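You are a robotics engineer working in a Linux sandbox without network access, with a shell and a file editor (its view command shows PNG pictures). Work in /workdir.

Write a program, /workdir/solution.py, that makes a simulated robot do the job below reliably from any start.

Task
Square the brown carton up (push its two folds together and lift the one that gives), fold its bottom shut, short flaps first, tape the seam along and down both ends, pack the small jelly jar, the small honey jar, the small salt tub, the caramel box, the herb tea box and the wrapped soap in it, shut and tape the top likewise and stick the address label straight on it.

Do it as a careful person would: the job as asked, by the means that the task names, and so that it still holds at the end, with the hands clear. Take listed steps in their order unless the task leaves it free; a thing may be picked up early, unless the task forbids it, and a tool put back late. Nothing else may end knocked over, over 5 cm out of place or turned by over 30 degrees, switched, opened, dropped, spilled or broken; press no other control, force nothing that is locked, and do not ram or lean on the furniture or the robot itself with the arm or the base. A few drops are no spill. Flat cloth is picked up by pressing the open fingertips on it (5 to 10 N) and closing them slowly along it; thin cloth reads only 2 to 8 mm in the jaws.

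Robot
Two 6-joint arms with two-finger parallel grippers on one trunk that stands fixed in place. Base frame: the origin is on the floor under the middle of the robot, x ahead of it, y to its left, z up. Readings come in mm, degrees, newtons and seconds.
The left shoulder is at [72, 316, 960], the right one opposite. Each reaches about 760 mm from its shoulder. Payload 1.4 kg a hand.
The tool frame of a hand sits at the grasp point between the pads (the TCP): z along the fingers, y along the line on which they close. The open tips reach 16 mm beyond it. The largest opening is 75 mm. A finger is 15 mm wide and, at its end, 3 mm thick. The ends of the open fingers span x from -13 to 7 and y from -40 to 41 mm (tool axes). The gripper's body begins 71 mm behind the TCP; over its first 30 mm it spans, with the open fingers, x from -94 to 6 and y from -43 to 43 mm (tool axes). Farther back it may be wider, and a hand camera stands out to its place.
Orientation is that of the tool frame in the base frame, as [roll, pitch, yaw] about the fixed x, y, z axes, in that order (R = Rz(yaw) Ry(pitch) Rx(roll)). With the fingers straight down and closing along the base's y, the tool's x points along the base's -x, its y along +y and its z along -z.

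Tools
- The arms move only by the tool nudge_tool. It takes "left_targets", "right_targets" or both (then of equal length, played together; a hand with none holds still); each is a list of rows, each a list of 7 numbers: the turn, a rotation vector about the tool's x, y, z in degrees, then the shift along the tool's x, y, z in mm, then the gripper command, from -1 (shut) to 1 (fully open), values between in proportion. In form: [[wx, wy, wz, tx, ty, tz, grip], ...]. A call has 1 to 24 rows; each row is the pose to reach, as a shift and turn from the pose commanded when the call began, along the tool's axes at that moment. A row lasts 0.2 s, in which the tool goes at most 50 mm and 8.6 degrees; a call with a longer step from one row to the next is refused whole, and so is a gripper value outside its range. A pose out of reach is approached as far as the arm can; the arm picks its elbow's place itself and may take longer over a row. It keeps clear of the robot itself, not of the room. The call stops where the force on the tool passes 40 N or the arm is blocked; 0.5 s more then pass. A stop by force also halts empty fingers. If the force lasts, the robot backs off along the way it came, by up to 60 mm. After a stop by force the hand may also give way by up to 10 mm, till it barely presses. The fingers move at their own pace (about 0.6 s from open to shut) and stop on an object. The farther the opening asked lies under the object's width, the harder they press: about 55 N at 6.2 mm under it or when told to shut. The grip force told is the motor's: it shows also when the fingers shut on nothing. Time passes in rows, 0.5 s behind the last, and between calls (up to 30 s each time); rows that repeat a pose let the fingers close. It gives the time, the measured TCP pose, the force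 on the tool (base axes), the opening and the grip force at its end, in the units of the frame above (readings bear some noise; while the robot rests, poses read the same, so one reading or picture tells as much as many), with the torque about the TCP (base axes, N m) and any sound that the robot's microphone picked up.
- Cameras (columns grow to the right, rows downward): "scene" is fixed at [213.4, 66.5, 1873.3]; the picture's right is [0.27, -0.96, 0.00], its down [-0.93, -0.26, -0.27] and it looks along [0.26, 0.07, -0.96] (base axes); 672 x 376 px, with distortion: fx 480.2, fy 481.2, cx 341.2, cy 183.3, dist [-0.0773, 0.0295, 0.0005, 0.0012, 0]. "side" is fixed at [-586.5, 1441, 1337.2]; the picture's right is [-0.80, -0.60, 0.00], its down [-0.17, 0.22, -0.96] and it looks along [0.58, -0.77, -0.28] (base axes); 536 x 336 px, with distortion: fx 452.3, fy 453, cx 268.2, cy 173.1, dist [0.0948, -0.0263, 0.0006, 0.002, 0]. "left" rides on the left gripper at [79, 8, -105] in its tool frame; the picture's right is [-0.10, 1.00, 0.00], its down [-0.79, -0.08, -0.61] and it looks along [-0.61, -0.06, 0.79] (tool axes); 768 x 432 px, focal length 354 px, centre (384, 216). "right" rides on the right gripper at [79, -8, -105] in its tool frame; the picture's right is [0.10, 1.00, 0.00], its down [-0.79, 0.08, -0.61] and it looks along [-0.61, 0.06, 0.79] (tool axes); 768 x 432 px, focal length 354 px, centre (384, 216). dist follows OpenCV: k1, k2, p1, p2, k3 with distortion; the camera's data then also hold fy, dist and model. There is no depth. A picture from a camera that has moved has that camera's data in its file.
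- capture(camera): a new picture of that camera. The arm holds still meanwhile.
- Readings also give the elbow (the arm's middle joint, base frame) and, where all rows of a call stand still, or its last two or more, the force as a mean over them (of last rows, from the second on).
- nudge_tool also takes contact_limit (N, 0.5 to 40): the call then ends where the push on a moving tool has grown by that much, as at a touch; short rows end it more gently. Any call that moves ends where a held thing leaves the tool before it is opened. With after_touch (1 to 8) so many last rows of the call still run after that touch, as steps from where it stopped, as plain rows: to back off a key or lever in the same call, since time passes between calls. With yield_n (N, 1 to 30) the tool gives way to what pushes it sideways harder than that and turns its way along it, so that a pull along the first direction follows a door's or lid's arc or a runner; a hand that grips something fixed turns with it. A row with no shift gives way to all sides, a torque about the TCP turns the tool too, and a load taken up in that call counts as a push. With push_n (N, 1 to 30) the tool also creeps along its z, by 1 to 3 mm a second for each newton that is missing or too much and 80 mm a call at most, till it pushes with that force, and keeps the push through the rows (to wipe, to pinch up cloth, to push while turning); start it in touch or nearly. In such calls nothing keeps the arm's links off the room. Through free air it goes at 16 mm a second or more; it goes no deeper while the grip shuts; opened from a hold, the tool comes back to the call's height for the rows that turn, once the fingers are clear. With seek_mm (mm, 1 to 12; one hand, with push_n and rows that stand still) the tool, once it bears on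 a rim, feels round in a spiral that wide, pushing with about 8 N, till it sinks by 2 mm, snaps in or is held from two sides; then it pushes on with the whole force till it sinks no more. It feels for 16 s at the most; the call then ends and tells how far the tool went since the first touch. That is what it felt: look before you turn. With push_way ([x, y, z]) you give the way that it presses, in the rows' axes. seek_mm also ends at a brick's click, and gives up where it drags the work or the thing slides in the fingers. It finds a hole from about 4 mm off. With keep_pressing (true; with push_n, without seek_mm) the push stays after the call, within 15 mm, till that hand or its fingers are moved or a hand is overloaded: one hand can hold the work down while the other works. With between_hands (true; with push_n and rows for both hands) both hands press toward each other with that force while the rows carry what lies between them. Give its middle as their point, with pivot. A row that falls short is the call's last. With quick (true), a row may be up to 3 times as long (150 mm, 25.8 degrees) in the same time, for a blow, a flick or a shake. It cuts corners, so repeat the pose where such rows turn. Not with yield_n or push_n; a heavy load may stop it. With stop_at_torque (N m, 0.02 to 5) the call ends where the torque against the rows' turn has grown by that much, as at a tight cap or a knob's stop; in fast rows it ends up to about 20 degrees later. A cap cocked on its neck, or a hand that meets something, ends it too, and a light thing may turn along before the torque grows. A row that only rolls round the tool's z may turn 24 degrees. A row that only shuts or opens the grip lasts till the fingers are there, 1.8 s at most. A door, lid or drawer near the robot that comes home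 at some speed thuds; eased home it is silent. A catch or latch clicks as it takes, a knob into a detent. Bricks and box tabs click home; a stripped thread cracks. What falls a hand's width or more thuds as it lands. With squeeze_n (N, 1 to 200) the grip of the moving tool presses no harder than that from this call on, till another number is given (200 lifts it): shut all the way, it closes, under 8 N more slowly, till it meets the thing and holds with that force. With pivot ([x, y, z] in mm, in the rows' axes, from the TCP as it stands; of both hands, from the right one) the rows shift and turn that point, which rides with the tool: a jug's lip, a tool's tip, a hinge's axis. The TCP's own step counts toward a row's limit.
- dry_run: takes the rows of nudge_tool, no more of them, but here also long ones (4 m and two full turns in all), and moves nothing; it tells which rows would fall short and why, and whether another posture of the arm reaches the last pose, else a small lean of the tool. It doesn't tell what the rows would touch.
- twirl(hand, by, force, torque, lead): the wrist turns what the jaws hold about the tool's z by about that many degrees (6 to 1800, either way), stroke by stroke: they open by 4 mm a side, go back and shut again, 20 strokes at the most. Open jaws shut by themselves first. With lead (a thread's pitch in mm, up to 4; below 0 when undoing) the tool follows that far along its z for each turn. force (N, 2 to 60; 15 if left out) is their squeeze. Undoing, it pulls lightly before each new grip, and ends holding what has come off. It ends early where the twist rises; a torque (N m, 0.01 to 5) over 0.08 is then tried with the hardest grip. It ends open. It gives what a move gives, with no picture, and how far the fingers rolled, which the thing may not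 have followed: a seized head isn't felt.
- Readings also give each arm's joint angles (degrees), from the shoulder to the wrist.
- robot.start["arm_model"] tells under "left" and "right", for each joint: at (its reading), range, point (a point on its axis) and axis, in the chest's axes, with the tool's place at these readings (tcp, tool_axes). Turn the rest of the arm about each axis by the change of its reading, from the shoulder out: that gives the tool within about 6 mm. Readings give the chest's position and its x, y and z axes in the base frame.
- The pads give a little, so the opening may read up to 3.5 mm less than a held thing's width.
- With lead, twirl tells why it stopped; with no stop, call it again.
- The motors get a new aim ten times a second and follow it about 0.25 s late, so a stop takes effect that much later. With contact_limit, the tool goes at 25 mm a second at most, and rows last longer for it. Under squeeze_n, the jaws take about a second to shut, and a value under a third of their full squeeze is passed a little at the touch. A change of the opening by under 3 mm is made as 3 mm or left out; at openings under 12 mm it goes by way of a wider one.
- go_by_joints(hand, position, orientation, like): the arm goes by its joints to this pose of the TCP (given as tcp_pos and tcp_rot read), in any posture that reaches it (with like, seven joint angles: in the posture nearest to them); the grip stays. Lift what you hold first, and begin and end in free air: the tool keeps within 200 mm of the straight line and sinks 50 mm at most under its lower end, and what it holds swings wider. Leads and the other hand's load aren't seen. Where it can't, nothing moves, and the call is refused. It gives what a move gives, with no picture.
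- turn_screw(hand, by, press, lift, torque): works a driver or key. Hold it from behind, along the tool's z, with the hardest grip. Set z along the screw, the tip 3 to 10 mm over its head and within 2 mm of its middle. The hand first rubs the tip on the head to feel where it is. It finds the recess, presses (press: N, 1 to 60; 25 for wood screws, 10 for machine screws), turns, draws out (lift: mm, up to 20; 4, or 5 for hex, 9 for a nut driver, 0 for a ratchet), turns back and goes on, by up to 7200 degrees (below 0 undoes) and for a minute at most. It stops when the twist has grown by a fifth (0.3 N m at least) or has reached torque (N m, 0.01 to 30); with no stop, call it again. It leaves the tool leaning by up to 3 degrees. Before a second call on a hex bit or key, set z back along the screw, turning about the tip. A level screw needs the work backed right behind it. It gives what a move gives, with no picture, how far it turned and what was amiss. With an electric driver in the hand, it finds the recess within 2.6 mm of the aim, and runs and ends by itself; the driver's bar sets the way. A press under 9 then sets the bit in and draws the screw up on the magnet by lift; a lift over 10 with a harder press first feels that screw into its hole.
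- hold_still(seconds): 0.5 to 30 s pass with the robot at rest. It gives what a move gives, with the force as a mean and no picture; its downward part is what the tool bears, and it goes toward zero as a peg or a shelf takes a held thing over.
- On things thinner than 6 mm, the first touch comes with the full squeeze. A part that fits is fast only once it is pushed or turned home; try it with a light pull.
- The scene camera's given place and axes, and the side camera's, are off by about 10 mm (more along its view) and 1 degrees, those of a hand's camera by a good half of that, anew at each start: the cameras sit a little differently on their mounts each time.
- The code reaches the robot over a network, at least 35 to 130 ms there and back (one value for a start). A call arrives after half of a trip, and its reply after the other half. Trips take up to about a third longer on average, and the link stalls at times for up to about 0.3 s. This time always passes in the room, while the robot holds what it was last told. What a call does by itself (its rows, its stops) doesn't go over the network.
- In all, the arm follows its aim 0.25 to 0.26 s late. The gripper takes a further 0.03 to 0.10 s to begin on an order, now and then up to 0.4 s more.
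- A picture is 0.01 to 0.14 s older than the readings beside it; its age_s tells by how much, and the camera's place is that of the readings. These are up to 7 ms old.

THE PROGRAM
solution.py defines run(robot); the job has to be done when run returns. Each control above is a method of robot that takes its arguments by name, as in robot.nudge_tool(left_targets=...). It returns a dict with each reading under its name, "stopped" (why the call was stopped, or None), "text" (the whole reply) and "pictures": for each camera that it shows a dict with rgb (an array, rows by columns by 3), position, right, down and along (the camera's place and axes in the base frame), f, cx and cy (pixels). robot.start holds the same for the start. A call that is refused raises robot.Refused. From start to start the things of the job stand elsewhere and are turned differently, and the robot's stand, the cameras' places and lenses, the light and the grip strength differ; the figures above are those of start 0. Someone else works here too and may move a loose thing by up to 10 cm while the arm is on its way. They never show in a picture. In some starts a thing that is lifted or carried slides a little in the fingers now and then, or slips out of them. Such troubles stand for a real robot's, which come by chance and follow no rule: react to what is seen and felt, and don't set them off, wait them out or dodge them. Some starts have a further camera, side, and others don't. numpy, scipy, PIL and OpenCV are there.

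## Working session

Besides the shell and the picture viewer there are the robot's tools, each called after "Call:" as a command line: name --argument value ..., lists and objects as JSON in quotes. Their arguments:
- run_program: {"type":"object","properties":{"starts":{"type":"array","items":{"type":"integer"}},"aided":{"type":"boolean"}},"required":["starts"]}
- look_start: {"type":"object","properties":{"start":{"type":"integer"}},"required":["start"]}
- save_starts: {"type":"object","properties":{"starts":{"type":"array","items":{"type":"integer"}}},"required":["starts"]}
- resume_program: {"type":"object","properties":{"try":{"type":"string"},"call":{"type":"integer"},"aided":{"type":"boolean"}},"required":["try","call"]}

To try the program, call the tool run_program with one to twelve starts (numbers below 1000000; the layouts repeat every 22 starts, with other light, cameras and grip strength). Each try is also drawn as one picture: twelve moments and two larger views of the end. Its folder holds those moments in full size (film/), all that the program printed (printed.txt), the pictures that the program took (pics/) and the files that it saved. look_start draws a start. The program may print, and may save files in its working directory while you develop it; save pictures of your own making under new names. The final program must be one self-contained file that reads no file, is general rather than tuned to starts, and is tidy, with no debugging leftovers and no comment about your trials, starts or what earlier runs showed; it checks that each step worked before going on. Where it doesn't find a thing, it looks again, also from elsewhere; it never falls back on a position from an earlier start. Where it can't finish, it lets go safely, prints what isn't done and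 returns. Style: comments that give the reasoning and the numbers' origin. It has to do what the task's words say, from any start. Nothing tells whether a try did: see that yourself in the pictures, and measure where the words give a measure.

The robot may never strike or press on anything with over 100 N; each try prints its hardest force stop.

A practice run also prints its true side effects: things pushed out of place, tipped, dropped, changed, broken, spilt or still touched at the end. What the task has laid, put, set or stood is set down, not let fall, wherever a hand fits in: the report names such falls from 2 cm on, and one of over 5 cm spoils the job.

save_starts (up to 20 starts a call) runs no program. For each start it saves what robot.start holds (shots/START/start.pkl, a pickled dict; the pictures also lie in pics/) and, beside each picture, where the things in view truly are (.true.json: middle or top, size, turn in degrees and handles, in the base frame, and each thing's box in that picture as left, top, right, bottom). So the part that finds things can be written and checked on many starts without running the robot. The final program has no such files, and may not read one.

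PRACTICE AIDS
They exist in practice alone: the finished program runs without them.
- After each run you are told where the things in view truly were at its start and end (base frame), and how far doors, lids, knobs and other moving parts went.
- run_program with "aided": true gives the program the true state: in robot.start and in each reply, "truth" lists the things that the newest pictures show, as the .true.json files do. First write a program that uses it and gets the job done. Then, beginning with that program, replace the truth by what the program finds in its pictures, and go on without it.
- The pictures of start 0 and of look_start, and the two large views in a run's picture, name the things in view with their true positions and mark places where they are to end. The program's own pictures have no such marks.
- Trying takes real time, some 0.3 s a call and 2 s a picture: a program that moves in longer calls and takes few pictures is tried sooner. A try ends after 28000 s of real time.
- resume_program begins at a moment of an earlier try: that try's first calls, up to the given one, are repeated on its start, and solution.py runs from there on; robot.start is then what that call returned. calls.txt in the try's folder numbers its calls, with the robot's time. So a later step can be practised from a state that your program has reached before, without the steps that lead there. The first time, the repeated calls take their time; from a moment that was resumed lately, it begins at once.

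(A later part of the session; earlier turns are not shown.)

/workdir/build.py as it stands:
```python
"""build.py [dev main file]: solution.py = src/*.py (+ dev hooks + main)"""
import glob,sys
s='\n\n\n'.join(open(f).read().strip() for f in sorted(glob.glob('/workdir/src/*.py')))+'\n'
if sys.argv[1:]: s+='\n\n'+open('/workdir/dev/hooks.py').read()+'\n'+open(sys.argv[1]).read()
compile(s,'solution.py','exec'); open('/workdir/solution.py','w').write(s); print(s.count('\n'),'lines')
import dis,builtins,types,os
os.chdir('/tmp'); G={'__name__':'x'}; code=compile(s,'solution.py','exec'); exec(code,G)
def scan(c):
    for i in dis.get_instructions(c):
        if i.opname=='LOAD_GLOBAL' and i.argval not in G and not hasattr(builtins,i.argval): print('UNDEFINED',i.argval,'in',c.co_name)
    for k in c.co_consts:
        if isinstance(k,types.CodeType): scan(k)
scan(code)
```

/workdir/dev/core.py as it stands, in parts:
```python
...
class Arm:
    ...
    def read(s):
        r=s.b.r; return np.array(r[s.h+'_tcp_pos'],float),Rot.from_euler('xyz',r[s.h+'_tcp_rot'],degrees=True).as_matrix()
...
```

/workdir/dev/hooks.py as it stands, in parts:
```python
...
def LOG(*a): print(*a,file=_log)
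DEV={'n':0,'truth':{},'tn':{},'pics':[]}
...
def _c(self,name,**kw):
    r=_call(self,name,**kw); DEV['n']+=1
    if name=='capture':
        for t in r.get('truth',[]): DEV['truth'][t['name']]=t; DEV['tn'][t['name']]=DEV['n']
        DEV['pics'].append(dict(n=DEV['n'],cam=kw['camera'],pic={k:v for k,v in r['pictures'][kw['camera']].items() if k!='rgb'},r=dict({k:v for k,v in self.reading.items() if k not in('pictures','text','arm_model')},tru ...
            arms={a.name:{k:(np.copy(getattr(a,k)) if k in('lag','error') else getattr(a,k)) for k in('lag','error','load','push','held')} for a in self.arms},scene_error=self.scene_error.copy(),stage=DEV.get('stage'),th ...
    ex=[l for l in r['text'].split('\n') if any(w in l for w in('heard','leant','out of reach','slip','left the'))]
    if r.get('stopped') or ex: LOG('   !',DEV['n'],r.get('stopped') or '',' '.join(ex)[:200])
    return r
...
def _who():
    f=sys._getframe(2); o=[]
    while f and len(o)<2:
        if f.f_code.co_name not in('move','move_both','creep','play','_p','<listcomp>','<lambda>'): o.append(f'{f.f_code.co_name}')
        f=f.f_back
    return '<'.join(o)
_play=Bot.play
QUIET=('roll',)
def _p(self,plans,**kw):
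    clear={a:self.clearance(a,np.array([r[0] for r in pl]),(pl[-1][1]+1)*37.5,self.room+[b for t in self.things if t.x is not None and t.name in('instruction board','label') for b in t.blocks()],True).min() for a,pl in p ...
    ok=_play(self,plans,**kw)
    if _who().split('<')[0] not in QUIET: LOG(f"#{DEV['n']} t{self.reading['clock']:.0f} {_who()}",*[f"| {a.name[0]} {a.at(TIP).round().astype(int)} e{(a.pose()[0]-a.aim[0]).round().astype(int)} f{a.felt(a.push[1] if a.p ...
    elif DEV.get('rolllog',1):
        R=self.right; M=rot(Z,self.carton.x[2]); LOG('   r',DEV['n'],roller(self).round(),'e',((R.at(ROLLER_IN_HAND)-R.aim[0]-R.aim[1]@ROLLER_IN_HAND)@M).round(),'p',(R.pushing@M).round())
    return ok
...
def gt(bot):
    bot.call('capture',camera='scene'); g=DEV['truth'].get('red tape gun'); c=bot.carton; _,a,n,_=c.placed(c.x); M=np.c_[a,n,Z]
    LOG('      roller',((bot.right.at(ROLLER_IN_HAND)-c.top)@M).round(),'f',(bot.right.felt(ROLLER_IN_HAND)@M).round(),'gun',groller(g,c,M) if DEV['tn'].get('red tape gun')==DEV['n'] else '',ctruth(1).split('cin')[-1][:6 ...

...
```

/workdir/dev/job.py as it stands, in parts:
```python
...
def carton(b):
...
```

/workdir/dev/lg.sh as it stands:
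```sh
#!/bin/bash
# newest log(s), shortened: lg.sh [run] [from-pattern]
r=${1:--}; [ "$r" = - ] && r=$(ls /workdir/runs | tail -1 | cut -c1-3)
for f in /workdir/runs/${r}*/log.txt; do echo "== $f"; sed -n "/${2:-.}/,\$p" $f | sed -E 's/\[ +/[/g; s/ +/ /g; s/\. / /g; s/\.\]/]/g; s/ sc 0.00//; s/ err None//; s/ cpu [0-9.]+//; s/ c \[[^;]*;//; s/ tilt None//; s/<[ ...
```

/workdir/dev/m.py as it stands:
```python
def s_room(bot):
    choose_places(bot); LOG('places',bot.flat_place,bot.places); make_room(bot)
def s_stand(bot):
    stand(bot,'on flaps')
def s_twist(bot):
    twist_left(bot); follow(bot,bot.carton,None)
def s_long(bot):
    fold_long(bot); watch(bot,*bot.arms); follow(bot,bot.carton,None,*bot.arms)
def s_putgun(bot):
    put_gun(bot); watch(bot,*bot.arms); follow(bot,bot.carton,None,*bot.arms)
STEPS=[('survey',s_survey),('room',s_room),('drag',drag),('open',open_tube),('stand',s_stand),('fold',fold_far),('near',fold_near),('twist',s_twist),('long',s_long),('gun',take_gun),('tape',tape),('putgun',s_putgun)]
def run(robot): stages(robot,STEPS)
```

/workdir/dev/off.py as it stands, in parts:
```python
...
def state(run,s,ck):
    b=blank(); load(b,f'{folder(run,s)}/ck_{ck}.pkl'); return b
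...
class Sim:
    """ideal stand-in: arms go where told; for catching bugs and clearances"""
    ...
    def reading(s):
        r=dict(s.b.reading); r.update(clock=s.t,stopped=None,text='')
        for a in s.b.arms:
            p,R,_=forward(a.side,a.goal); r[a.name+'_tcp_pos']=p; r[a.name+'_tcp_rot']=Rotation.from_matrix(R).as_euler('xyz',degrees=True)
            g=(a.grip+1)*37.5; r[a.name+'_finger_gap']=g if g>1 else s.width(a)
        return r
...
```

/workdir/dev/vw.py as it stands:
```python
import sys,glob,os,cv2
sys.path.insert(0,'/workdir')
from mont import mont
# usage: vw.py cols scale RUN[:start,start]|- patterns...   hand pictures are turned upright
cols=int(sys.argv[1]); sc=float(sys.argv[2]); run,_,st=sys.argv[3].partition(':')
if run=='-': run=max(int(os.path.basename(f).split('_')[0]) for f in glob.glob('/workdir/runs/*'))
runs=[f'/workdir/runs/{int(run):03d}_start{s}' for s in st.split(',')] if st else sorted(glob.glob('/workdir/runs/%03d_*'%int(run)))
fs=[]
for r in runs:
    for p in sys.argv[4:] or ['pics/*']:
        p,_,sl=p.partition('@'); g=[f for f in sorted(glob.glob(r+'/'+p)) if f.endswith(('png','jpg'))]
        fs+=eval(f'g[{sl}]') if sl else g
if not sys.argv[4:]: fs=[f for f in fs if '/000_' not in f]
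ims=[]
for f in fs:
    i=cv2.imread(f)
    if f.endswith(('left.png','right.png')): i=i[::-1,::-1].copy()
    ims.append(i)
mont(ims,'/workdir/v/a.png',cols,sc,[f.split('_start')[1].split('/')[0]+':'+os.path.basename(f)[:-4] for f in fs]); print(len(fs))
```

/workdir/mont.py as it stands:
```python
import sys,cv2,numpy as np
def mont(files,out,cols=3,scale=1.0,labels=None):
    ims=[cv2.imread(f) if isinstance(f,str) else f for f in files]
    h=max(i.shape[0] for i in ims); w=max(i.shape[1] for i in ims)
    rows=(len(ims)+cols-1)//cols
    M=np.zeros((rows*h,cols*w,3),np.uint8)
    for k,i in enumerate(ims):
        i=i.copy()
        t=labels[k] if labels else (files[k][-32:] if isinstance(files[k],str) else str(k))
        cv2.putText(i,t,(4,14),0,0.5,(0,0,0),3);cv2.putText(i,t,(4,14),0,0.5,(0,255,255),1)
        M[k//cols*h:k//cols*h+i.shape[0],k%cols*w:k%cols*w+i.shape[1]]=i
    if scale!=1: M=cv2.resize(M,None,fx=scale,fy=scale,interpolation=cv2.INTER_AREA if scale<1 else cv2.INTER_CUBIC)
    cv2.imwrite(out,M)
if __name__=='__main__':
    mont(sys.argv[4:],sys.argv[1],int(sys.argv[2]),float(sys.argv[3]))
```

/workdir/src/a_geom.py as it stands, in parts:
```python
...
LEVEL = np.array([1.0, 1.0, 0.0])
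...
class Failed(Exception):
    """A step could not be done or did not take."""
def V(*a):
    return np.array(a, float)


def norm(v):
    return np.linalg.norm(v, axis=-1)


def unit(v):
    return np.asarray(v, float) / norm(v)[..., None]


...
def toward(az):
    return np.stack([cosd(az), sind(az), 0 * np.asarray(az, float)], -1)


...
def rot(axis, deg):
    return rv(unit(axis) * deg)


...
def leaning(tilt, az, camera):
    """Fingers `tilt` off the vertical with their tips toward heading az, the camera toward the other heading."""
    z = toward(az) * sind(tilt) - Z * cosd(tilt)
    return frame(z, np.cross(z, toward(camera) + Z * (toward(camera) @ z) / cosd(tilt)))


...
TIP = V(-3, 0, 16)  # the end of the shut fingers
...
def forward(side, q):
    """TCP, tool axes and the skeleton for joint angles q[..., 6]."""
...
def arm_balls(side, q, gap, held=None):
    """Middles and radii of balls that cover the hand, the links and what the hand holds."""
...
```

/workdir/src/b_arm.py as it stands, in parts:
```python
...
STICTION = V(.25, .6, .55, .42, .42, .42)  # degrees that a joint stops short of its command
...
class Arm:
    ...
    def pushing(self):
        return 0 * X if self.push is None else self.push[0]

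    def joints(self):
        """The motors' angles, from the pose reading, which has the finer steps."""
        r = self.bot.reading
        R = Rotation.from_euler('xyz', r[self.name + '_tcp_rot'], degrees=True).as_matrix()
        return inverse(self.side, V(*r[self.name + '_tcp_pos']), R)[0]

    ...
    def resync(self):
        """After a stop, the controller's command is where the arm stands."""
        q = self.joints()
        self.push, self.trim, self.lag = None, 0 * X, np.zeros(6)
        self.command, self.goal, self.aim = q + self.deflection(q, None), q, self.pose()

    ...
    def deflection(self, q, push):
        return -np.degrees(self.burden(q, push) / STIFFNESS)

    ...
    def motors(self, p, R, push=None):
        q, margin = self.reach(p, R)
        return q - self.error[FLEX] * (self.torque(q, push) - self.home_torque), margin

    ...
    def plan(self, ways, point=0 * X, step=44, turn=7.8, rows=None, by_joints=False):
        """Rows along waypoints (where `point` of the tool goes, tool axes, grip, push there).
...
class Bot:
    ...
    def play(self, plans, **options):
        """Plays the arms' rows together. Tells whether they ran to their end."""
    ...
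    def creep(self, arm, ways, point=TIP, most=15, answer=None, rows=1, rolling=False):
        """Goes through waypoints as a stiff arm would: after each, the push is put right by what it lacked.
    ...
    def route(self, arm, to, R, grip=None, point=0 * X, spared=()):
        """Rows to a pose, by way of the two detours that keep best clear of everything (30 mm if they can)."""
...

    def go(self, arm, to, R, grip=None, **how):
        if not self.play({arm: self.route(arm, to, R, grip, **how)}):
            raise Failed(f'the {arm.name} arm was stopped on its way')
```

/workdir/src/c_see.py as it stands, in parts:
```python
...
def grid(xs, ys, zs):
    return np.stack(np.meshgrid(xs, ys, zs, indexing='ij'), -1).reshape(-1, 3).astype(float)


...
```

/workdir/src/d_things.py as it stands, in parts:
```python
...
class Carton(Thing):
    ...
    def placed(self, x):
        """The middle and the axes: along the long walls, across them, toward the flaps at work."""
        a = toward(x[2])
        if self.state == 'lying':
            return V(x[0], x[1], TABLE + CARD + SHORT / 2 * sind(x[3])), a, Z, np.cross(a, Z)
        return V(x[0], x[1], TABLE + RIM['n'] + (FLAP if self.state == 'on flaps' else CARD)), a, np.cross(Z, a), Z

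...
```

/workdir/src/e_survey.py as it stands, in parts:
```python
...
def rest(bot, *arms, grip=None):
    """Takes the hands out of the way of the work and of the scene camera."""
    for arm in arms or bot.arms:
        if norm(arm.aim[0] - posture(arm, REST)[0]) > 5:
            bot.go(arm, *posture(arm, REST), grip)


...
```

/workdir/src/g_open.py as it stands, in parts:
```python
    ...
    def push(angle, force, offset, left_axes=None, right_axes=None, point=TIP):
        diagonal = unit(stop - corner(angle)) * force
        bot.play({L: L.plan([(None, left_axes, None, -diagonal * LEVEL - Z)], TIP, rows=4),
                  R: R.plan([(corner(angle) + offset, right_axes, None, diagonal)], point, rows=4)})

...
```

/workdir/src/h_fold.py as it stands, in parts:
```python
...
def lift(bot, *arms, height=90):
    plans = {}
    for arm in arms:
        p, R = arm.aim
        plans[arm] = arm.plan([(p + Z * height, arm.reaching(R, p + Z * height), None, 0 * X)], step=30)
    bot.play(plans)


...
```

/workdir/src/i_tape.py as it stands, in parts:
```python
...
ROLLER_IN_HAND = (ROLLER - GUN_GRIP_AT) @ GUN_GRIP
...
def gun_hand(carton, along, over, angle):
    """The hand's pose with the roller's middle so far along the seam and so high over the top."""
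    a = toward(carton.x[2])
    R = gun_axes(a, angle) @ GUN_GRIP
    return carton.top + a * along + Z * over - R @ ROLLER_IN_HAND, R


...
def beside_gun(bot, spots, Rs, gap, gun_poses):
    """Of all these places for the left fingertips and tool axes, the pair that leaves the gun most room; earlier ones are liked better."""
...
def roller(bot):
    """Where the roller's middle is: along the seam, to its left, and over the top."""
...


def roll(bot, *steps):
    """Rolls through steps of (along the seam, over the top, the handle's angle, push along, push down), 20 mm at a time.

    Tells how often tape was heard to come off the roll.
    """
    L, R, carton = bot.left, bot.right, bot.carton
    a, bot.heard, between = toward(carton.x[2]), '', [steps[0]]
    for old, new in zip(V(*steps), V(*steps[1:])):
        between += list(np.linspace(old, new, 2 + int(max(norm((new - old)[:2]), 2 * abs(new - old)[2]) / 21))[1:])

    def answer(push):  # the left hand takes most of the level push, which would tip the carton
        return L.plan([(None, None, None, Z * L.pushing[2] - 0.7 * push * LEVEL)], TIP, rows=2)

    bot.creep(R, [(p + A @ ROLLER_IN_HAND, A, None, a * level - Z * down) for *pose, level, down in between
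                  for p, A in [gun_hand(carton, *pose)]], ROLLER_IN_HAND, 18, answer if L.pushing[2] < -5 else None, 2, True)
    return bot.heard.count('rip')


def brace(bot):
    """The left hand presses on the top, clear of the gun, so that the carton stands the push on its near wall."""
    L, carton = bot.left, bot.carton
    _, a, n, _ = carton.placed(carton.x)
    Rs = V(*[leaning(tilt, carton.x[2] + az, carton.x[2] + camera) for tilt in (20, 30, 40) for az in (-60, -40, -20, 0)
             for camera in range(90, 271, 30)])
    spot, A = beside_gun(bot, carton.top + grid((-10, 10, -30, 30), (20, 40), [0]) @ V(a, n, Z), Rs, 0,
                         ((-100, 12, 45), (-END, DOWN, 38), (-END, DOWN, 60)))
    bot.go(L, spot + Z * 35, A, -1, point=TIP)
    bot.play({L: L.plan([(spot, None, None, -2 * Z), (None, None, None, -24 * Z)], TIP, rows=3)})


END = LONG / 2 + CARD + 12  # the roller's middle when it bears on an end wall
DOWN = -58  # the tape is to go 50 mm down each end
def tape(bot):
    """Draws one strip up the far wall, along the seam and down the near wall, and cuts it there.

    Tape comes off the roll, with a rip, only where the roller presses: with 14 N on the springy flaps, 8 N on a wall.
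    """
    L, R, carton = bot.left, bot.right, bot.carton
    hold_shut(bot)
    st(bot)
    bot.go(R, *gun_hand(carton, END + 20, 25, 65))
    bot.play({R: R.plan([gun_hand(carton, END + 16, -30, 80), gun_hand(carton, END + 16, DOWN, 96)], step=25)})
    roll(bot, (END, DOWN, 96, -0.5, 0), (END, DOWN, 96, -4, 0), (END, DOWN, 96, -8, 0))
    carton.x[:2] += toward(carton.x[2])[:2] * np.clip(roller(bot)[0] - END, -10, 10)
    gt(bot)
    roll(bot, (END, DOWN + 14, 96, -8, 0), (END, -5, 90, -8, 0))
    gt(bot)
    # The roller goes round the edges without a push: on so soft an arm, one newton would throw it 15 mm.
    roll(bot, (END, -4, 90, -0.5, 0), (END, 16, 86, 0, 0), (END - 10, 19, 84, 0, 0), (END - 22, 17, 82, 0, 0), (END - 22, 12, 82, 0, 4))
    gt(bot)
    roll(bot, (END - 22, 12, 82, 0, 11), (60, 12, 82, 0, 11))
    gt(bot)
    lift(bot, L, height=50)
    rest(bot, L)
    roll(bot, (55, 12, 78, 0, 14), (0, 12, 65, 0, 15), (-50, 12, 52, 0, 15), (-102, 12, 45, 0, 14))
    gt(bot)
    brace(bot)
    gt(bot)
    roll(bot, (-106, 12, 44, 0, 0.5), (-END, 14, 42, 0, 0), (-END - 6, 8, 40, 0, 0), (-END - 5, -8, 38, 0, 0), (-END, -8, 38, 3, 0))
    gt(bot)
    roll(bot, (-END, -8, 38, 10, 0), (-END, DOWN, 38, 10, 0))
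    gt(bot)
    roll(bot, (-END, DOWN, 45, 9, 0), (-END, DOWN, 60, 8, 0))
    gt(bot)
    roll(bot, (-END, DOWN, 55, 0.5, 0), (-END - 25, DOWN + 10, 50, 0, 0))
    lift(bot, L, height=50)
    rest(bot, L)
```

```bash
cd /workdir && python3 - <<'E'
s=open('src/i_tape.py').read()
a=s.index("def roll(bot"); b=s.index("def brace(")
s=s[:a]+'''def guide(bot, pose, push=(0, 0)):
    """Takes the roller to (along the seam, over the top, the handle's angle) with a push (along, up). Tells its error."""
    L, R, a = bot.left, bot.right, toward(bot.carton.x[2])
    p, A = gun_hand(bot.carton, *pose)

    def answer(force):  # the left hand takes most of the level push, which would tip the carton
        return L.plan([(None, None, None, Z * L.pushing[2] - 0.7 * force * LEVEL)], TIP, rows=2)

    bot.creep(R, [(p + A @ ROLLER_IN_HAND, A, None, a * push[0] + Z * push[1])], ROLLER_IN_HAND, 20,
              answer if L.pushing[2] < -5 else None, rows=2, rolling=True)
    return roller(bot) - V(pose[0], 0, pose[1])


def roll(bot, path, push, cut=0):
    """Lands the roller on a face, presses it along a path of poses and lifts it off. Tells how much deeper the face lay.

    On so soft an arm one newton throws the roller 15 mm, so it touches before it pushes, and rounds no edge while it does.
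    With `cut`, the handle is tilted on by so much at the end, which sets the blade on the tape.
    """
    path, inward, bot.heard = V(*path), np.r_[unit(V(*push)), 0], ''
    poses = [pose for old, new in zip(path, path[1:]) for pose in
             np.linspace(old, new, 2 + int(norm((new - old) * V(1, 1, 2)) / 21))[1:]]
    poses += [path[-1] + Z * cut * share for share in (0.5, 1) if cut]
    for strength in (1, 1.1, 1.25):
        for depth, force in ((-8, 0), (-8, 0), (5, 0.5), (5, 0.5), (0, 0.4 * norm(V(*push)))):
            guide(bot, path[0] + inward * depth, inward * force)
        for pose in [path[0]] + poses:
            error = guide(bot, pose, V(*push) * strength)
            if norm(error) > 24:
                break
        guide(bot, pose, inward * 0.5)
        guide(bot, pose - inward * 9)
        if norm(error) <= 24 and 'rip' in bot.heard:
            return error[::2] @ inward[:2]
        bot.play({bot.right: bot.right.plan([(*gun_hand(bot.carton, *(pose - inward * 25)), None, 0 * X) for pose in (pose, path[0])])})
    raise Failed('the tape did not take')


'''+s[b:]
a=s.index("    bot.go(R, *gun_hand(carton, END + 20, 25, 65))")
s=s[:a]+'''    bot.go(R, *gun_hand(carton, END + 20, 25, 65))
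    bot.play({R: R.plan([gun_hand(carton, END + 18, -30, 80), gun_hand(carton, END + 18, DOWN, 96)], step=25)})
    deeper = roll(bot, ((END, DOWN, 96), (END, -6, 90)), (-8, 0))
    carton.x[:2] -= toward(carton.x[2])[:2] * np.clip(deeper, -8, 8)
    gt(bot)
    guide(bot, (END + 6, 18, 86))
    guide(bot, (END - 12, 22, 84))
    roll(bot, ((99, 12, 82), (60, 12, 82)), (0, -11))
    gt(bot)
    lift(bot, L, height=50)
    rest(bot, L)
    roll(bot, ((62, 12, 78), (0, 12, 65), (-50, 12, 52), (-100, 12, 45)), (0, -15))
    gt(bot)
    brace(bot)
    guide(bot, (-END + 4, 21, 42))
    guide(bot, (-END - 9, 12, 40))
    gt(bot)
    roll(bot, ((-END, -9, 38), (-END, DOWN, 38)), (10, 0), cut=22)
    gt(bot)
    guide(bot, (-END - 28, DOWN + 10, 52))
    lift(bot, L, height=50)
    rest(bot, L)
'''
open('src/i_tape.py','w').write(s)
s=open('src/b_arm.py').read()
a=s.index("    def go(self, arm")
s=s[:a]+'''    def go(self, arm, to, R, grip=None, **how):
        """Goes to a pose in free air. There the arm must lie at its command; if not, a stop has shifted that."""
        for _ in range(3):
            if self.play({arm: self.route(arm, to, R, grip, **how)}):
                if abs((arm.joints() - arm.goal) / STICTION).max() < (3 if arm.load is None else 6):
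                    return
                arm.resync()
        raise Failed(f'the {arm.name} arm was stopped on its way')
'''
open('src/b_arm.py','w').write(s)
s=open('dev/hooks.py').read()
s=s.replace("QUIET=('roll',)","QUIET=('guide',)")
s=s.replace("""    if _who().split('<')[0] not in QUIET: LOG(f"#{DEV['n']} t""","""    if _who().startswith('go<'):
        for a in plans:
            d=(a.joints()-a.goal)/STICTION
            if abs(d).max()>2: LOG('      dq',d.round(1))
    if _who().split('<')[0] not in QUIET: LOG(f"#{DEV['n']} t""")
s=s.replace("""    if r.get('stopped') or ex: LOG('   !',DEV['n'],r.get('stopped') or '',' '.join(ex)[:200])""","""    if r.get('stopped') or ex: LOG('   !',DEV['n'],r.get('stopped') or '',' '.join(ex).replace('out of reach, approached as far as the arm can','')[:150])""")
open('dev/hooks.py','w').write(s)
E
python3 build.py dev/m.py
```

```text
2121 lines
```

Call:
resume_program --try "064_start1" --call 215 --aided true

```text
start 1: the program ran to its end; ended at 446 s after 113 calls; force stops 0; side effects: none; picture: runs/069_start1/film.png
truly, at the start (base frame, mm): brown carton middle [539.0, -40.0, 722.0], turned -100.0 degrees; small jelly jar middle [438.0, 242.0, 751.0], turned -137.0 degrees; brown carton inside top [495.0, -32.0, 798.0], turned -100.0 degrees; small honey jar middle [545.0, 364.0, 751.0], turned -42.0 degrees; small salt tub middle [525.0, 496.0, 750.0], turned 70.0 degrees; caramel box middle [377.0, -52.0, 750.0], turned -107.0 degrees; herb tea box middle [419.0, -373.0, 752.0], turned -89.0 degrees; wrapped soap middle [419.0, -461.0, 737.0], turned -116.0 degrees; address label middle [659.0, 353.0, 795.0], turned -99.0 degrees; brown carton back bottom flap middle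 [427.0, -173.0, 731.0], turned to 0.0 degrees (shut 90.0, open 0.0); brown carton right bottom flap middle [425.0, -208.0, 724.0], turned to -0.0 degrees (shut 90.0, open 0.0); brown carton front bottom flap middle [452.0, -25.0, 722.0], turned to 0.0 degrees (shut 90.0, open 0.0); brown carton left bottom flap middle [461.0, 9.0, 728.0], turned to 0.0 degrees (shut 90.0, open 0.0); brown carton back wall middle [514.0, -188.0, 731.0], turned to 178.0 degrees (shut 90.0, open 0.0); brown carton left wall middle [545.0, -5.0, 728.0], turned to 2.0 degrees (shut 90.0, open 0.0); brown carton back top flap middle [602.0, -203.0, 731.0], turned to 0.0 degrees (shut 90.0, open 0.0)
truly, at the end (base frame, mm): brown carton middle [491.0, 24.0, 846.0], turned 16.0 degrees; small jelly jar middle [439.0, 286.0, 751.0], turned -137.0 degrees; brown carton inside top [470.0, 97.0, 891.0], turned 16.0 degrees; small honey jar middle [545.0, 364.0, 751.0], turned -42.0 degrees; small salt tub middle [525.0, 496.0, 750.0], turned 70.0 degrees; caramel box middle [525.0, -397.0, 750.0], turned -106.0 degrees; herb tea box middle [419.0, -373.0, 752.0], turned -89.0 degrees; wrapped soap middle [419.0, -461.0, 737.0], turned -116.0 degrees; address label middle [659.0, 353.0, 795.0], turned -99.0 degrees; red tape gun middle [608.0, -419.0, 749.0], turned 49.0 degrees; brown carton back wall middle [454.0, 173.0, 846.0], turned to 92.5 degrees (shut 90.0, open 0.0); brown carton back bottom flap middle [465.0, 136.0, 897.0], turned to 90.3 degrees (shut 90.0, open 0.0); label feeder middle [685.0, 349.0, 757.0], turned -99.0 degrees; brown carton back top flap middle [455.0, 172.0, 758.0], turned to 1.8 degrees (shut 90.0, open 0.0); brown carton front bottom flap middle [480.0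, 60.0, 897.0], turned to 90.2 degrees (shut 90.0, open 0.0); brown carton left bottom flap middle [402.0, 77.0, 893.0], turned to 90.0 degrees (shut 90.0, open 0.0)
truly, parts that move: brown carton back bottom flap turns from 90 (shut) to 0 (open) degrees: 0 at the start, 0 to 90.3 on the way, 90.3 at the end; brown carton right bottom flap turns from 90 (shut) to 0 (open) degrees: -0 at the start, -0 to 90.1 on the way, 90 at the end; brown carton front bottom flap turns from 90 (shut) to 0 (open) degrees: 0 at the start, 0 to 90.4 on the way, 90.2 at the end; brown carton left bottom flap turns from 90 (shut) to 0 (open) degrees: 0 at the start, 0 to 90.1 on the way, 90 at the end; brown carton back wall turns from 90 (shut) to 0 (open) degrees: 178 at the start, 92.5 to 178 on the way, 92.5 at the end; brown carton left wall turns from 90 (shut) to 0 (open) degrees: 2 at the start, 2 to 87.5 on the way, 87.5 at the end; brown carton back top flap turns from 90 (shut) to 0 (open) degrees: 0 at the start, 0 to 1.8 on the way, 1.8 at the end; brown carton left top flap turns from 90 (shut) to 0 (open) degrees: 0.3 at the start, 0.3 to 0.3 on the way, 0.3 at the end
DONE 446
```

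```bash
cd /workdir && dev/lg.sh - '#221' | sed -E 's/ tilt.*//' | tr '\n' '~' | sed -E 's/~ ! [0-9]+ heard: ([a-z, ]+)~ r ([0-9]+)/~ r \2 \U\1/g' | tr '~' '\n' | head -100
```

```text
== /workdir/runs/069_start1/log.txt
#221 t313 tape | r [659 -102 1025] e[0 -1 1] f[-0.6 -0.3 0.3] g22
 r 222 [130 -2 -70] e [-4 -2 -12] p [-0 0 -0]
 r 223 [134 3 -58] e [0 3 0] p [0 -1 2]
 r 224 [122 0 -55] e [1 0 3] p [-0 -1 2]
 r 225 [122 0 -55] e [1 0 3] p [-0 -1 2]
 r 226 [124 1 -50] e [-2 1 8] p [-3 -1 1]
 r 227 RIP [124 -2 -54] e [-2 -2 4] p [-8 0 -1]
 r 228 [123 -2 -54] e [-3 -2 -13] p [-8 1 -2]
 r 229 RIP [123 -1 -27] e [-3 -1 -4] p [-8 0 1]
 r 230 [123 1 -7] e [-3 1 -1] p [-8 -0 1]
 r 231 [126 5 1] e [0 5 7] p [-1 -0 2]
 r 232 [137 2 4] e [2 2 10] p [0 -1 1]
 roller [140 2 4] f [0 -0 -0] gun ('true', [142.0, 1.0, 1.0], 92) [470, -28, 891] yaw -29.0; bb=90 fb=90 lb=90 rb=90 
 r 234 [131 -3 7] e [-1 -3 -11] p [0 0 -1]
 r 235 [116 2 25] e [2 2 3] p [-0 -1 1]
 r 236 [98 -0 19] e [-1 -0 -1] p [-0 -1 1]
 r 237 [99 -0 18] e [0 -0 -2] p [-0 -1 1]
 r 238 RIP [104 5 13] e [5 5 6] p [-0 -1 -0]
 r 239 [102 2 13] e [3 2 6] p [-1 -2 -0]
 r 240 [97 -7 15] e [-2 -7 3] p [-1 -2 -4]
 r 241 [97 -5 18] e [-2 -5 6] p [-1 -1 -11]
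 r 242 [92 0 18] e [13 0 6] p [-0 0 -11]
 r 243 RIP [66 3 17] e [6 3 5] p [-1 -0 -11]
 r 244 [47 2 13] e [-13 2 1] p [-2 -1 -0]
 r 245 [39 -11 14] e [-21 -11 -7] p [-1 -1 -0]
 roller [39 -11 14] f [0 -1 0] gun ('true', [38.0, -11.0, 12.0], 88) [470, -28, 891] yaw -29.0; bb=90 fb=90 lb=90 rb=90 
#247 t341 lift | l [423 5 942] e[0 2 -7] f[-1.5 0.8 4.2] g44
#248 t344 go | l [244 331 974] e[0 1 -1] f[-0.3 -0.6 0 ] g44
 r 249 [64 -2 13] e [2 -2 -7] p [0 0 -1]
 r 250 [64 -3 15] e [2 -3 -5] p [-0 -1 0]
 r 251 [67 5 12] e [5 5 5] p [-0 -0 -1]
 r 252 RIP [66 2 13] e [4 2 6] p [-1 -2 -0]
 r 253 [61 -1 17] e [-1 -1 5] p [-1 -2 -6]
 r 254 [63 1 20] e [1 1 8] p [-1 -2 -15]
 r 255 [53 -2 20] e [7 -2 8] p [-1 -2 -15]
 r 256 RIP [35 -2 21] e [4 -2 9] p [-2 -2 -15]
 r 257 [16 -1 21] e [1 -1 9] p [-2 -2 -15]
 r 258 RIP [2 -0 21] e [2 -0 9] p [-2 -2 -15]
 r 259 RIP [-21 1 21] e [-4 1 9] p [-2 -2 -15]
 r 260 RIP [-30 -0 19] e [3 -0 7] p [-2 -2 -15]
 r 261 [-49 -2 16] e [1 -2 4] p [-2 -2 -15]
 r 262 RIP [-66 -3 15] e [1 -3 3] p [-2 -2 -15]
 r 263 RIP [-80 -3 14] e [4 -3 2] p [-2 -1 -15]
 r 264 RIP [-101 2 13] e [-1 2 1] p [-2 -0 -15]
 r 265 [-102 1 10] e [-2 1 -2] p [-2 -1 -0]
 r 266 [-106 -2 12] e [-6 -2 -9] p [-2 -1 0]
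 roller [-106 -2 12] f [-2 -1 2] gun ('true', [-105.0, 2.0, 11.0], 89) [469, -27, 891] yaw -29.0; bb=90 fb=90 lb=90 lt=0 b
#268 t367 go | l [486 14 935] e[2 -2 1] f[-0.1 -0.8 -0.2] g0
 ! 269 left hand : row 7 (row 7: the arm would meet the other arm; short by 26.0 mm and 5.0 degrees)
#269 t369 brace | l [477 19 894] e[0 0 0] f[0 0 0] g0
 ! 270 right hand : row 1 (row 1: the arm would meet the other arm; short by 16.0 mm and 2.0 degrees)
 r 270 [-110 -1 12] e [-0 -0 -0] p [0 0 0]
 ! 271 right hand : row 1 (row 1: the arm would meet the other arm; short by 23.0 mm and 3.0 degrees)
 r 271 [-115 0 13] e [-0 -0 -0] p [0 0 0]
 roller [-115 0 13] f [0 0 -0] gun ('true', [-112.0, 4.0, 14.0], 89) [469, -27, 891] yaw -29.0; bb=90 fb=90 lb=90 rb=90 
 r 273 [-139 2 -5] e [-5 2 4] p [0 0 0]
 r 274 [-135 2 -7] e [-1 2 2] p [2 2 -1]
 r 275 [-129 7 -14] e [-8 7 -5] p [1 1 -2]
 r 276 RIP [-129 2 -11] e [-8 2 -2] p [0 -3 2]
 r 277 [-128 -5 -7] e [-2 -5 2] p [4 -5 3]
 r 278 RIP, SNAP [-47 -70 33] e [79 -70 42] p [10 -2 1]
 ! 279 right hand : row 8 (row 8: the arm would meet the other arm; short by 22.0 mm and 7.0 degrees) heard: rip, snap
 r 279 [-225 55 -43] e [-0 0 -0] p [0 0 0]
 r 280 [-138 -2 -19] e [-3 -2 -10] p [0 0 0]
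#281 t382 roll | r [237 132 1023] e[-3 2 -8] f[-0.7 -1.7 0.4] g22
 r 282 [-132 0 -8] e [2 0 1] p [-0 -1 2]
 r 283 [-134 1 -8] e [0 1 1] p [-1 -1 2]
 r 284 [-117 -2 -5] e [4 -2 4] p [0 -1 2]
 r 285 [-120 2 -9] e [1 2 0] p [1 0 0]
 r 286 RIP [-118 -5 -9] e [8 -5 -0] p [4 -0 1]
 r 287 [-119 -4 -8] e [7 -4 1] p [11 2 -1]
 r 288 RIP [-118 1 -24] e [8 1 2] p [11 3 -2]
 r 289 [-118 1 -39] e [8 1 3] p [11 3 -2]
 r 290 RIP [-118 0 -57] e [8 0 1] p [11 4 -3]
 r 291 [-118 1 -62] e [8 1 -4] p [11 4 -3]
 r 292 SNAP [-106 2 -57] e [20 2 1] p [11 2 -1]
 r 293 [-126 6 -58] e [-0 6 0] p [0 1 -0]
 r 294 [-142 2 -61] e [-7 2 -3] p [-1 -2 3]
 roller [-142 2 -61] f [-2 -4 4] gun ('true', [-143.0, 6.0, -61.0], 90) [492, -37, 891] yaw -26.0; bb=90 fb=90 lb=90 rb=90 
 r 296 [-152 -4 -45] e [2 -4 3] p [-1 -3 4]
#297 t398 lift | l [482 21 898] e[5 1 -45] f[-2.7 3.3 13.6] g0
 ! 298 left hand : row 12 (row 12: joint 4 at its end (1 is at the shoulder); short by 19.0 mm and 2.0 degrees)
#298 t401 go | l [248 334 1000] e[0 0 0] f[0 0 0] g0
#299 t402 go | l [240 332 976] e[-4 2 2] f[0.7 -0.8 -2.4] g0
CKPT putgun call 299 t 402
 dq [-0.3 -1.2 -0.5 1.2 4 -2.3]
#301 t413 go | r [591 -465 832] e[-2 -4 5] f[1.1 0.9 0.4] g22
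#302 t415 lay_gun | r [593 -466 736] e[2 -5 7] f[1.5 0.7 -1 ] g22 CLEAR-6
#303 t416 lay_gun | r [592 -466 730] e[0 -5 3] f[1.7 0.6 -0.9] g22
#304 t418 lay_gun | r [592 -466 731] e[0 -5 4] f[1.6 0.7 -0.9] g75
#305 t420 lay_gun | r [592 -465 815] e[0 -4 -2] f[0.9 -0.1 1.6] g75
 dq [0.6 -1.5 0.9 1.5 2 0.8]
#306 t422 go | l [302 236 987] e[-5 3 0] f[0.9 -1.5 -1.3] g75
 dq [4.3 0.6 -0.7 0 4.2 -0.1]
#307 t427 go | r [308 -234 987] e[2 0 0] f[0.1 0.7 0.5] g75
#308 t428 go | r [304 -233 985] e[-2 0 -1] f[-0.6 0.2 1.9] g75
#312 t430 go | l [301 236 986] e[-5 3 0] f[0.9 -1.5 -1.2] g75
#313 t431 go | r [304 -233 985] e[-3 0 -1] f[-0.5 0.2 1.8] g75
 dq [-3.2 -1.7 1.5 0.4 1.9 -0.4]
```

```bash
cd /workdir && export OMP_NUM_THREADS=1 OPENBLAS_NUM_THREADS=1 && cat > /tmp/t6.py <<'E'
exec(open('/workdir/dev/off.py').read())
b=state(69,1,'tape'); L,R=b.arms; c=b.carton; b.robot=Sim(b); b.reading=b.robot.reading()
c.x[:2]=(470,-27)
_, a, n, _ = c.placed(c.x)
def cmd(arm,p,A,f,pt):
    q=arm.motors(p,A,(f,pt))[0]; return q+arm.deflection(q,(f,pt))
def gap(ql,qr,held):
    h=R.held; R.held=h if held else None
    m,r=arm_balls(-1,ql,0); M,Rr=arm_balls(1,qr,22,R.held); R.held=h
    d=norm(m[:,None]-M[None])-r[:,None]-Rr[None]; return d.min().round(),np.unravel_index(d.argmin(),d.shape)
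Rs = V(*[leaning(tilt, c.x[2] + az, c.x[2] + camera) for tilt in (20, 30, 40) for az in (-60, -40, -20, 0) for camera in range(90, 271, 30)])
spot, A = beside_gun(b, c.top + grid((-10, 10, -30, 30), (20, 40), [0]) @ V(a, n, Z), Rs, 0,((-100, 12, 45), (-END, DOWN, 38), (-END, DOWN, 60)))
print((spot-c.top)@rot(Z,c.x[2]),A.round(2))
for pose in((-100,21,45),(-122,21,42),(-135,12,40),(-END,DOWN,38),(-END,DOWN,60)):
  qr=cmd(R,*gun_hand(c,*pose),0*X,TIP)
  print(pose,[gap(cmd(L,spot-A@TIP,A,-Z*f,TIP),qr,0) for f in(0,12,24)])
for f in(0,12,24): print(forward(-1,cmd(L,spot-A@TIP,A,-Z*f,TIP))[0])
E
python3 /tmp/t6.py | sed 's/np.int64//g;s/np.float64//g'
```

```text
[10. 20.  0.] [[-0.5 -0.9  0.1]
 [-0.8  0.4 -0.3]
 [ 0.2 -0.3 -0.9]]
(-100, 21, 45) [((39.0), ((29), (0))), ((34.0), ((30), (0))), ((33.0), ((30), (0)))]
(-122, 21, 42) [((38.0), ((30), (0))), ((30.0), ((30), (0))), ((26.0), ((31), (0)))]
(-135, 12, 40) [((38.0), ((30), (9))), ((32.0), ((30), (9))), ((23.0), ((31), (0)))]
(-126.0, -58, 38) [((61.0), ((31), (15))), ((56.0), ((31), (15))), ((52.0), ((30), (9)))]
(-126.0, -58, 60) [((55.0), ((28), (9))), ((41.0), ((29), (9))), ((33.0), ((29), (0)))]
[486.2 -11.5 921.2]
[460.4  21.  853. ]
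[428.8  56.7 798.5]
```

```bash
cd /workdir && dev/lg.sh - '#313' | tail -22 | cut -c1-150; python3 dev/vw.py 3 .8 69 'pics/*left.png@-3:' 'pics/*right.png@-2:' 'pics/*scene.png@-1:'
```

```text
== /workdir/runs/069_start1/log.txt
#313 t431 go | r [304 -233 985] e[-3 0 -1] f[-0.5 0.2 1.8] g75
 dq [-3.2 -1.7 1.5 0.4 1.9 -0.4]
#317 t436 go | l [305 504 977] e[-7 2 3] f[0.2 -0.6 -0.8] g75
 dq [-1.5 1.7 -2 0.9 0.1 0.1]
#318 t437 go | l [313 506 973] e[0 4 -1] f[0.7 -0.5 -0.7] g75
#319 t440 go | r [311 -348 958] e[-1 2 -1] f[-0.1 -0.5 1.4] g75
 dq [-2.3 2.1 -3.5 2.5 0.2 0.5]
#323 t443 go | l [425 489 965] e[0 6 0] f[1.5 -0.5 -2.2] g75
 dq [1.4 1.7 0.9 -2.6 -0.3 0.6]
#324 t444 go | l [429 482 956] e[4 -1 -9] f[-0.7 0.1 3.7] g75
 dq [1.6 -1 2.1 -2.3 1 0.4]
#325 t446 go | r [403 -317 942] e[-1 2 -2] f[-0 -0.5 3.7] g75
 saw carton [469 117 -0 91 85 90 88 87] moved inf sup 0.46/338 sc 0.64 cin [470, 97, 891] yaw 16.0; bb=90 fb=90 lb=90 bt=2 bw=92
CKPT end call 328 t 446
6
```

View /workdir/v/a.png

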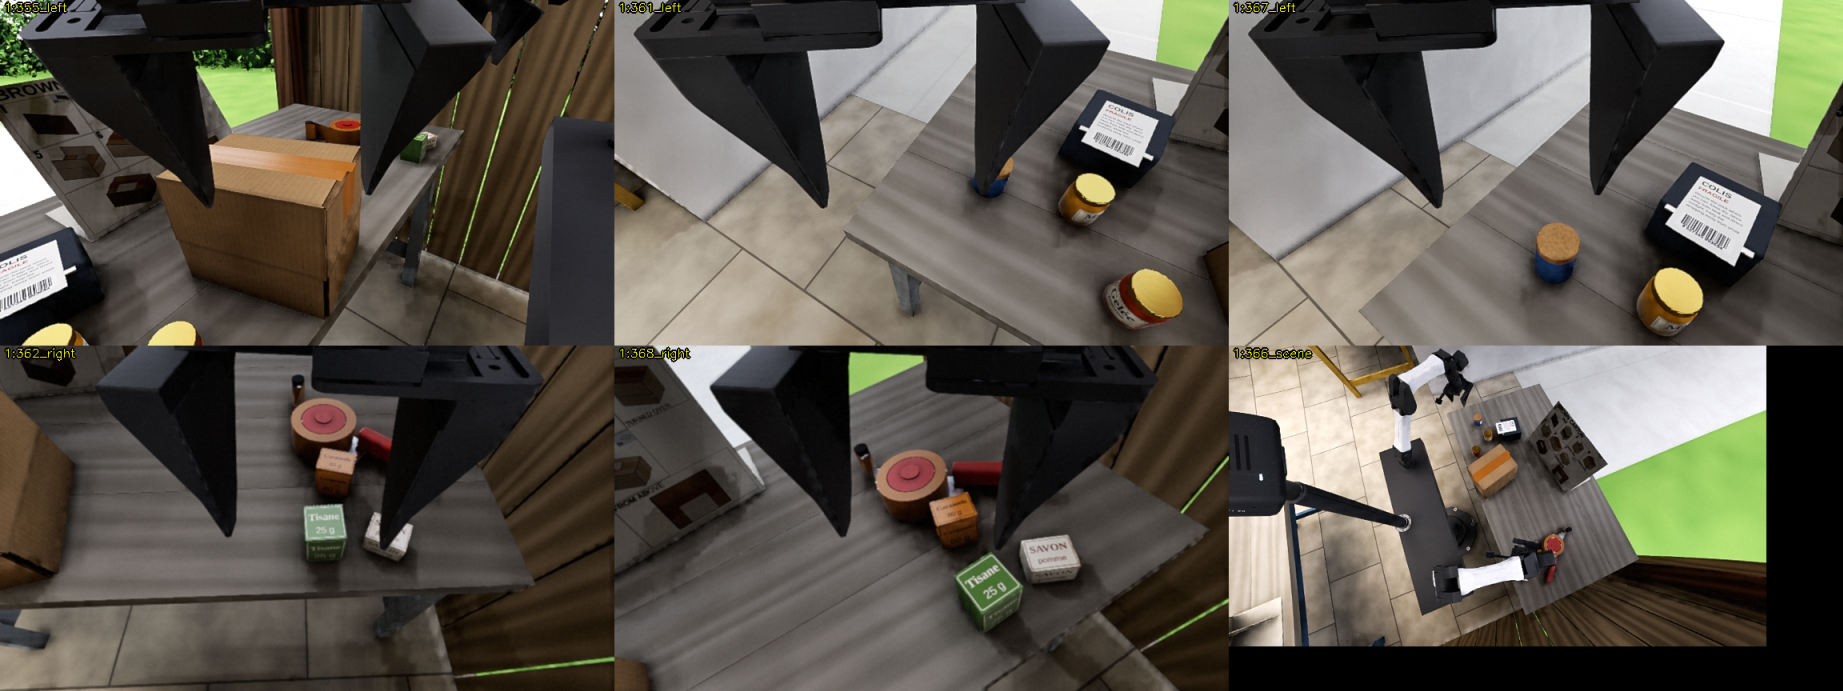

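```bash
cd /workdir && python3 - <<'E'
import cv2,glob,numpy as np
a=cv2.imread('/workdir/runs/069_start1/pics/355_left.png')[::-1,::-1][140:420,180:480]
b=cv2.imread('/workdir/runs/069_start1/pics/366_scene.png')[110:203,280:380]
print(cv2.resize(a,None,fx=1,fy=1)[60,150],a[60,100],a[40,150],a[80,100],a[180,120])
cv2.imwrite('/workdir/v/a.png',np.hstack([cv2.resize(a,(750,700),interpolation=cv2.INTER_CUBIC),cv2.resize(b,(750,700),interpolation=cv2.INTER_CUBIC)]))
E
```

```text
[141 173 213] [156 182 216] [103 144 179] [ 95 135 172] [16 33 50]
```

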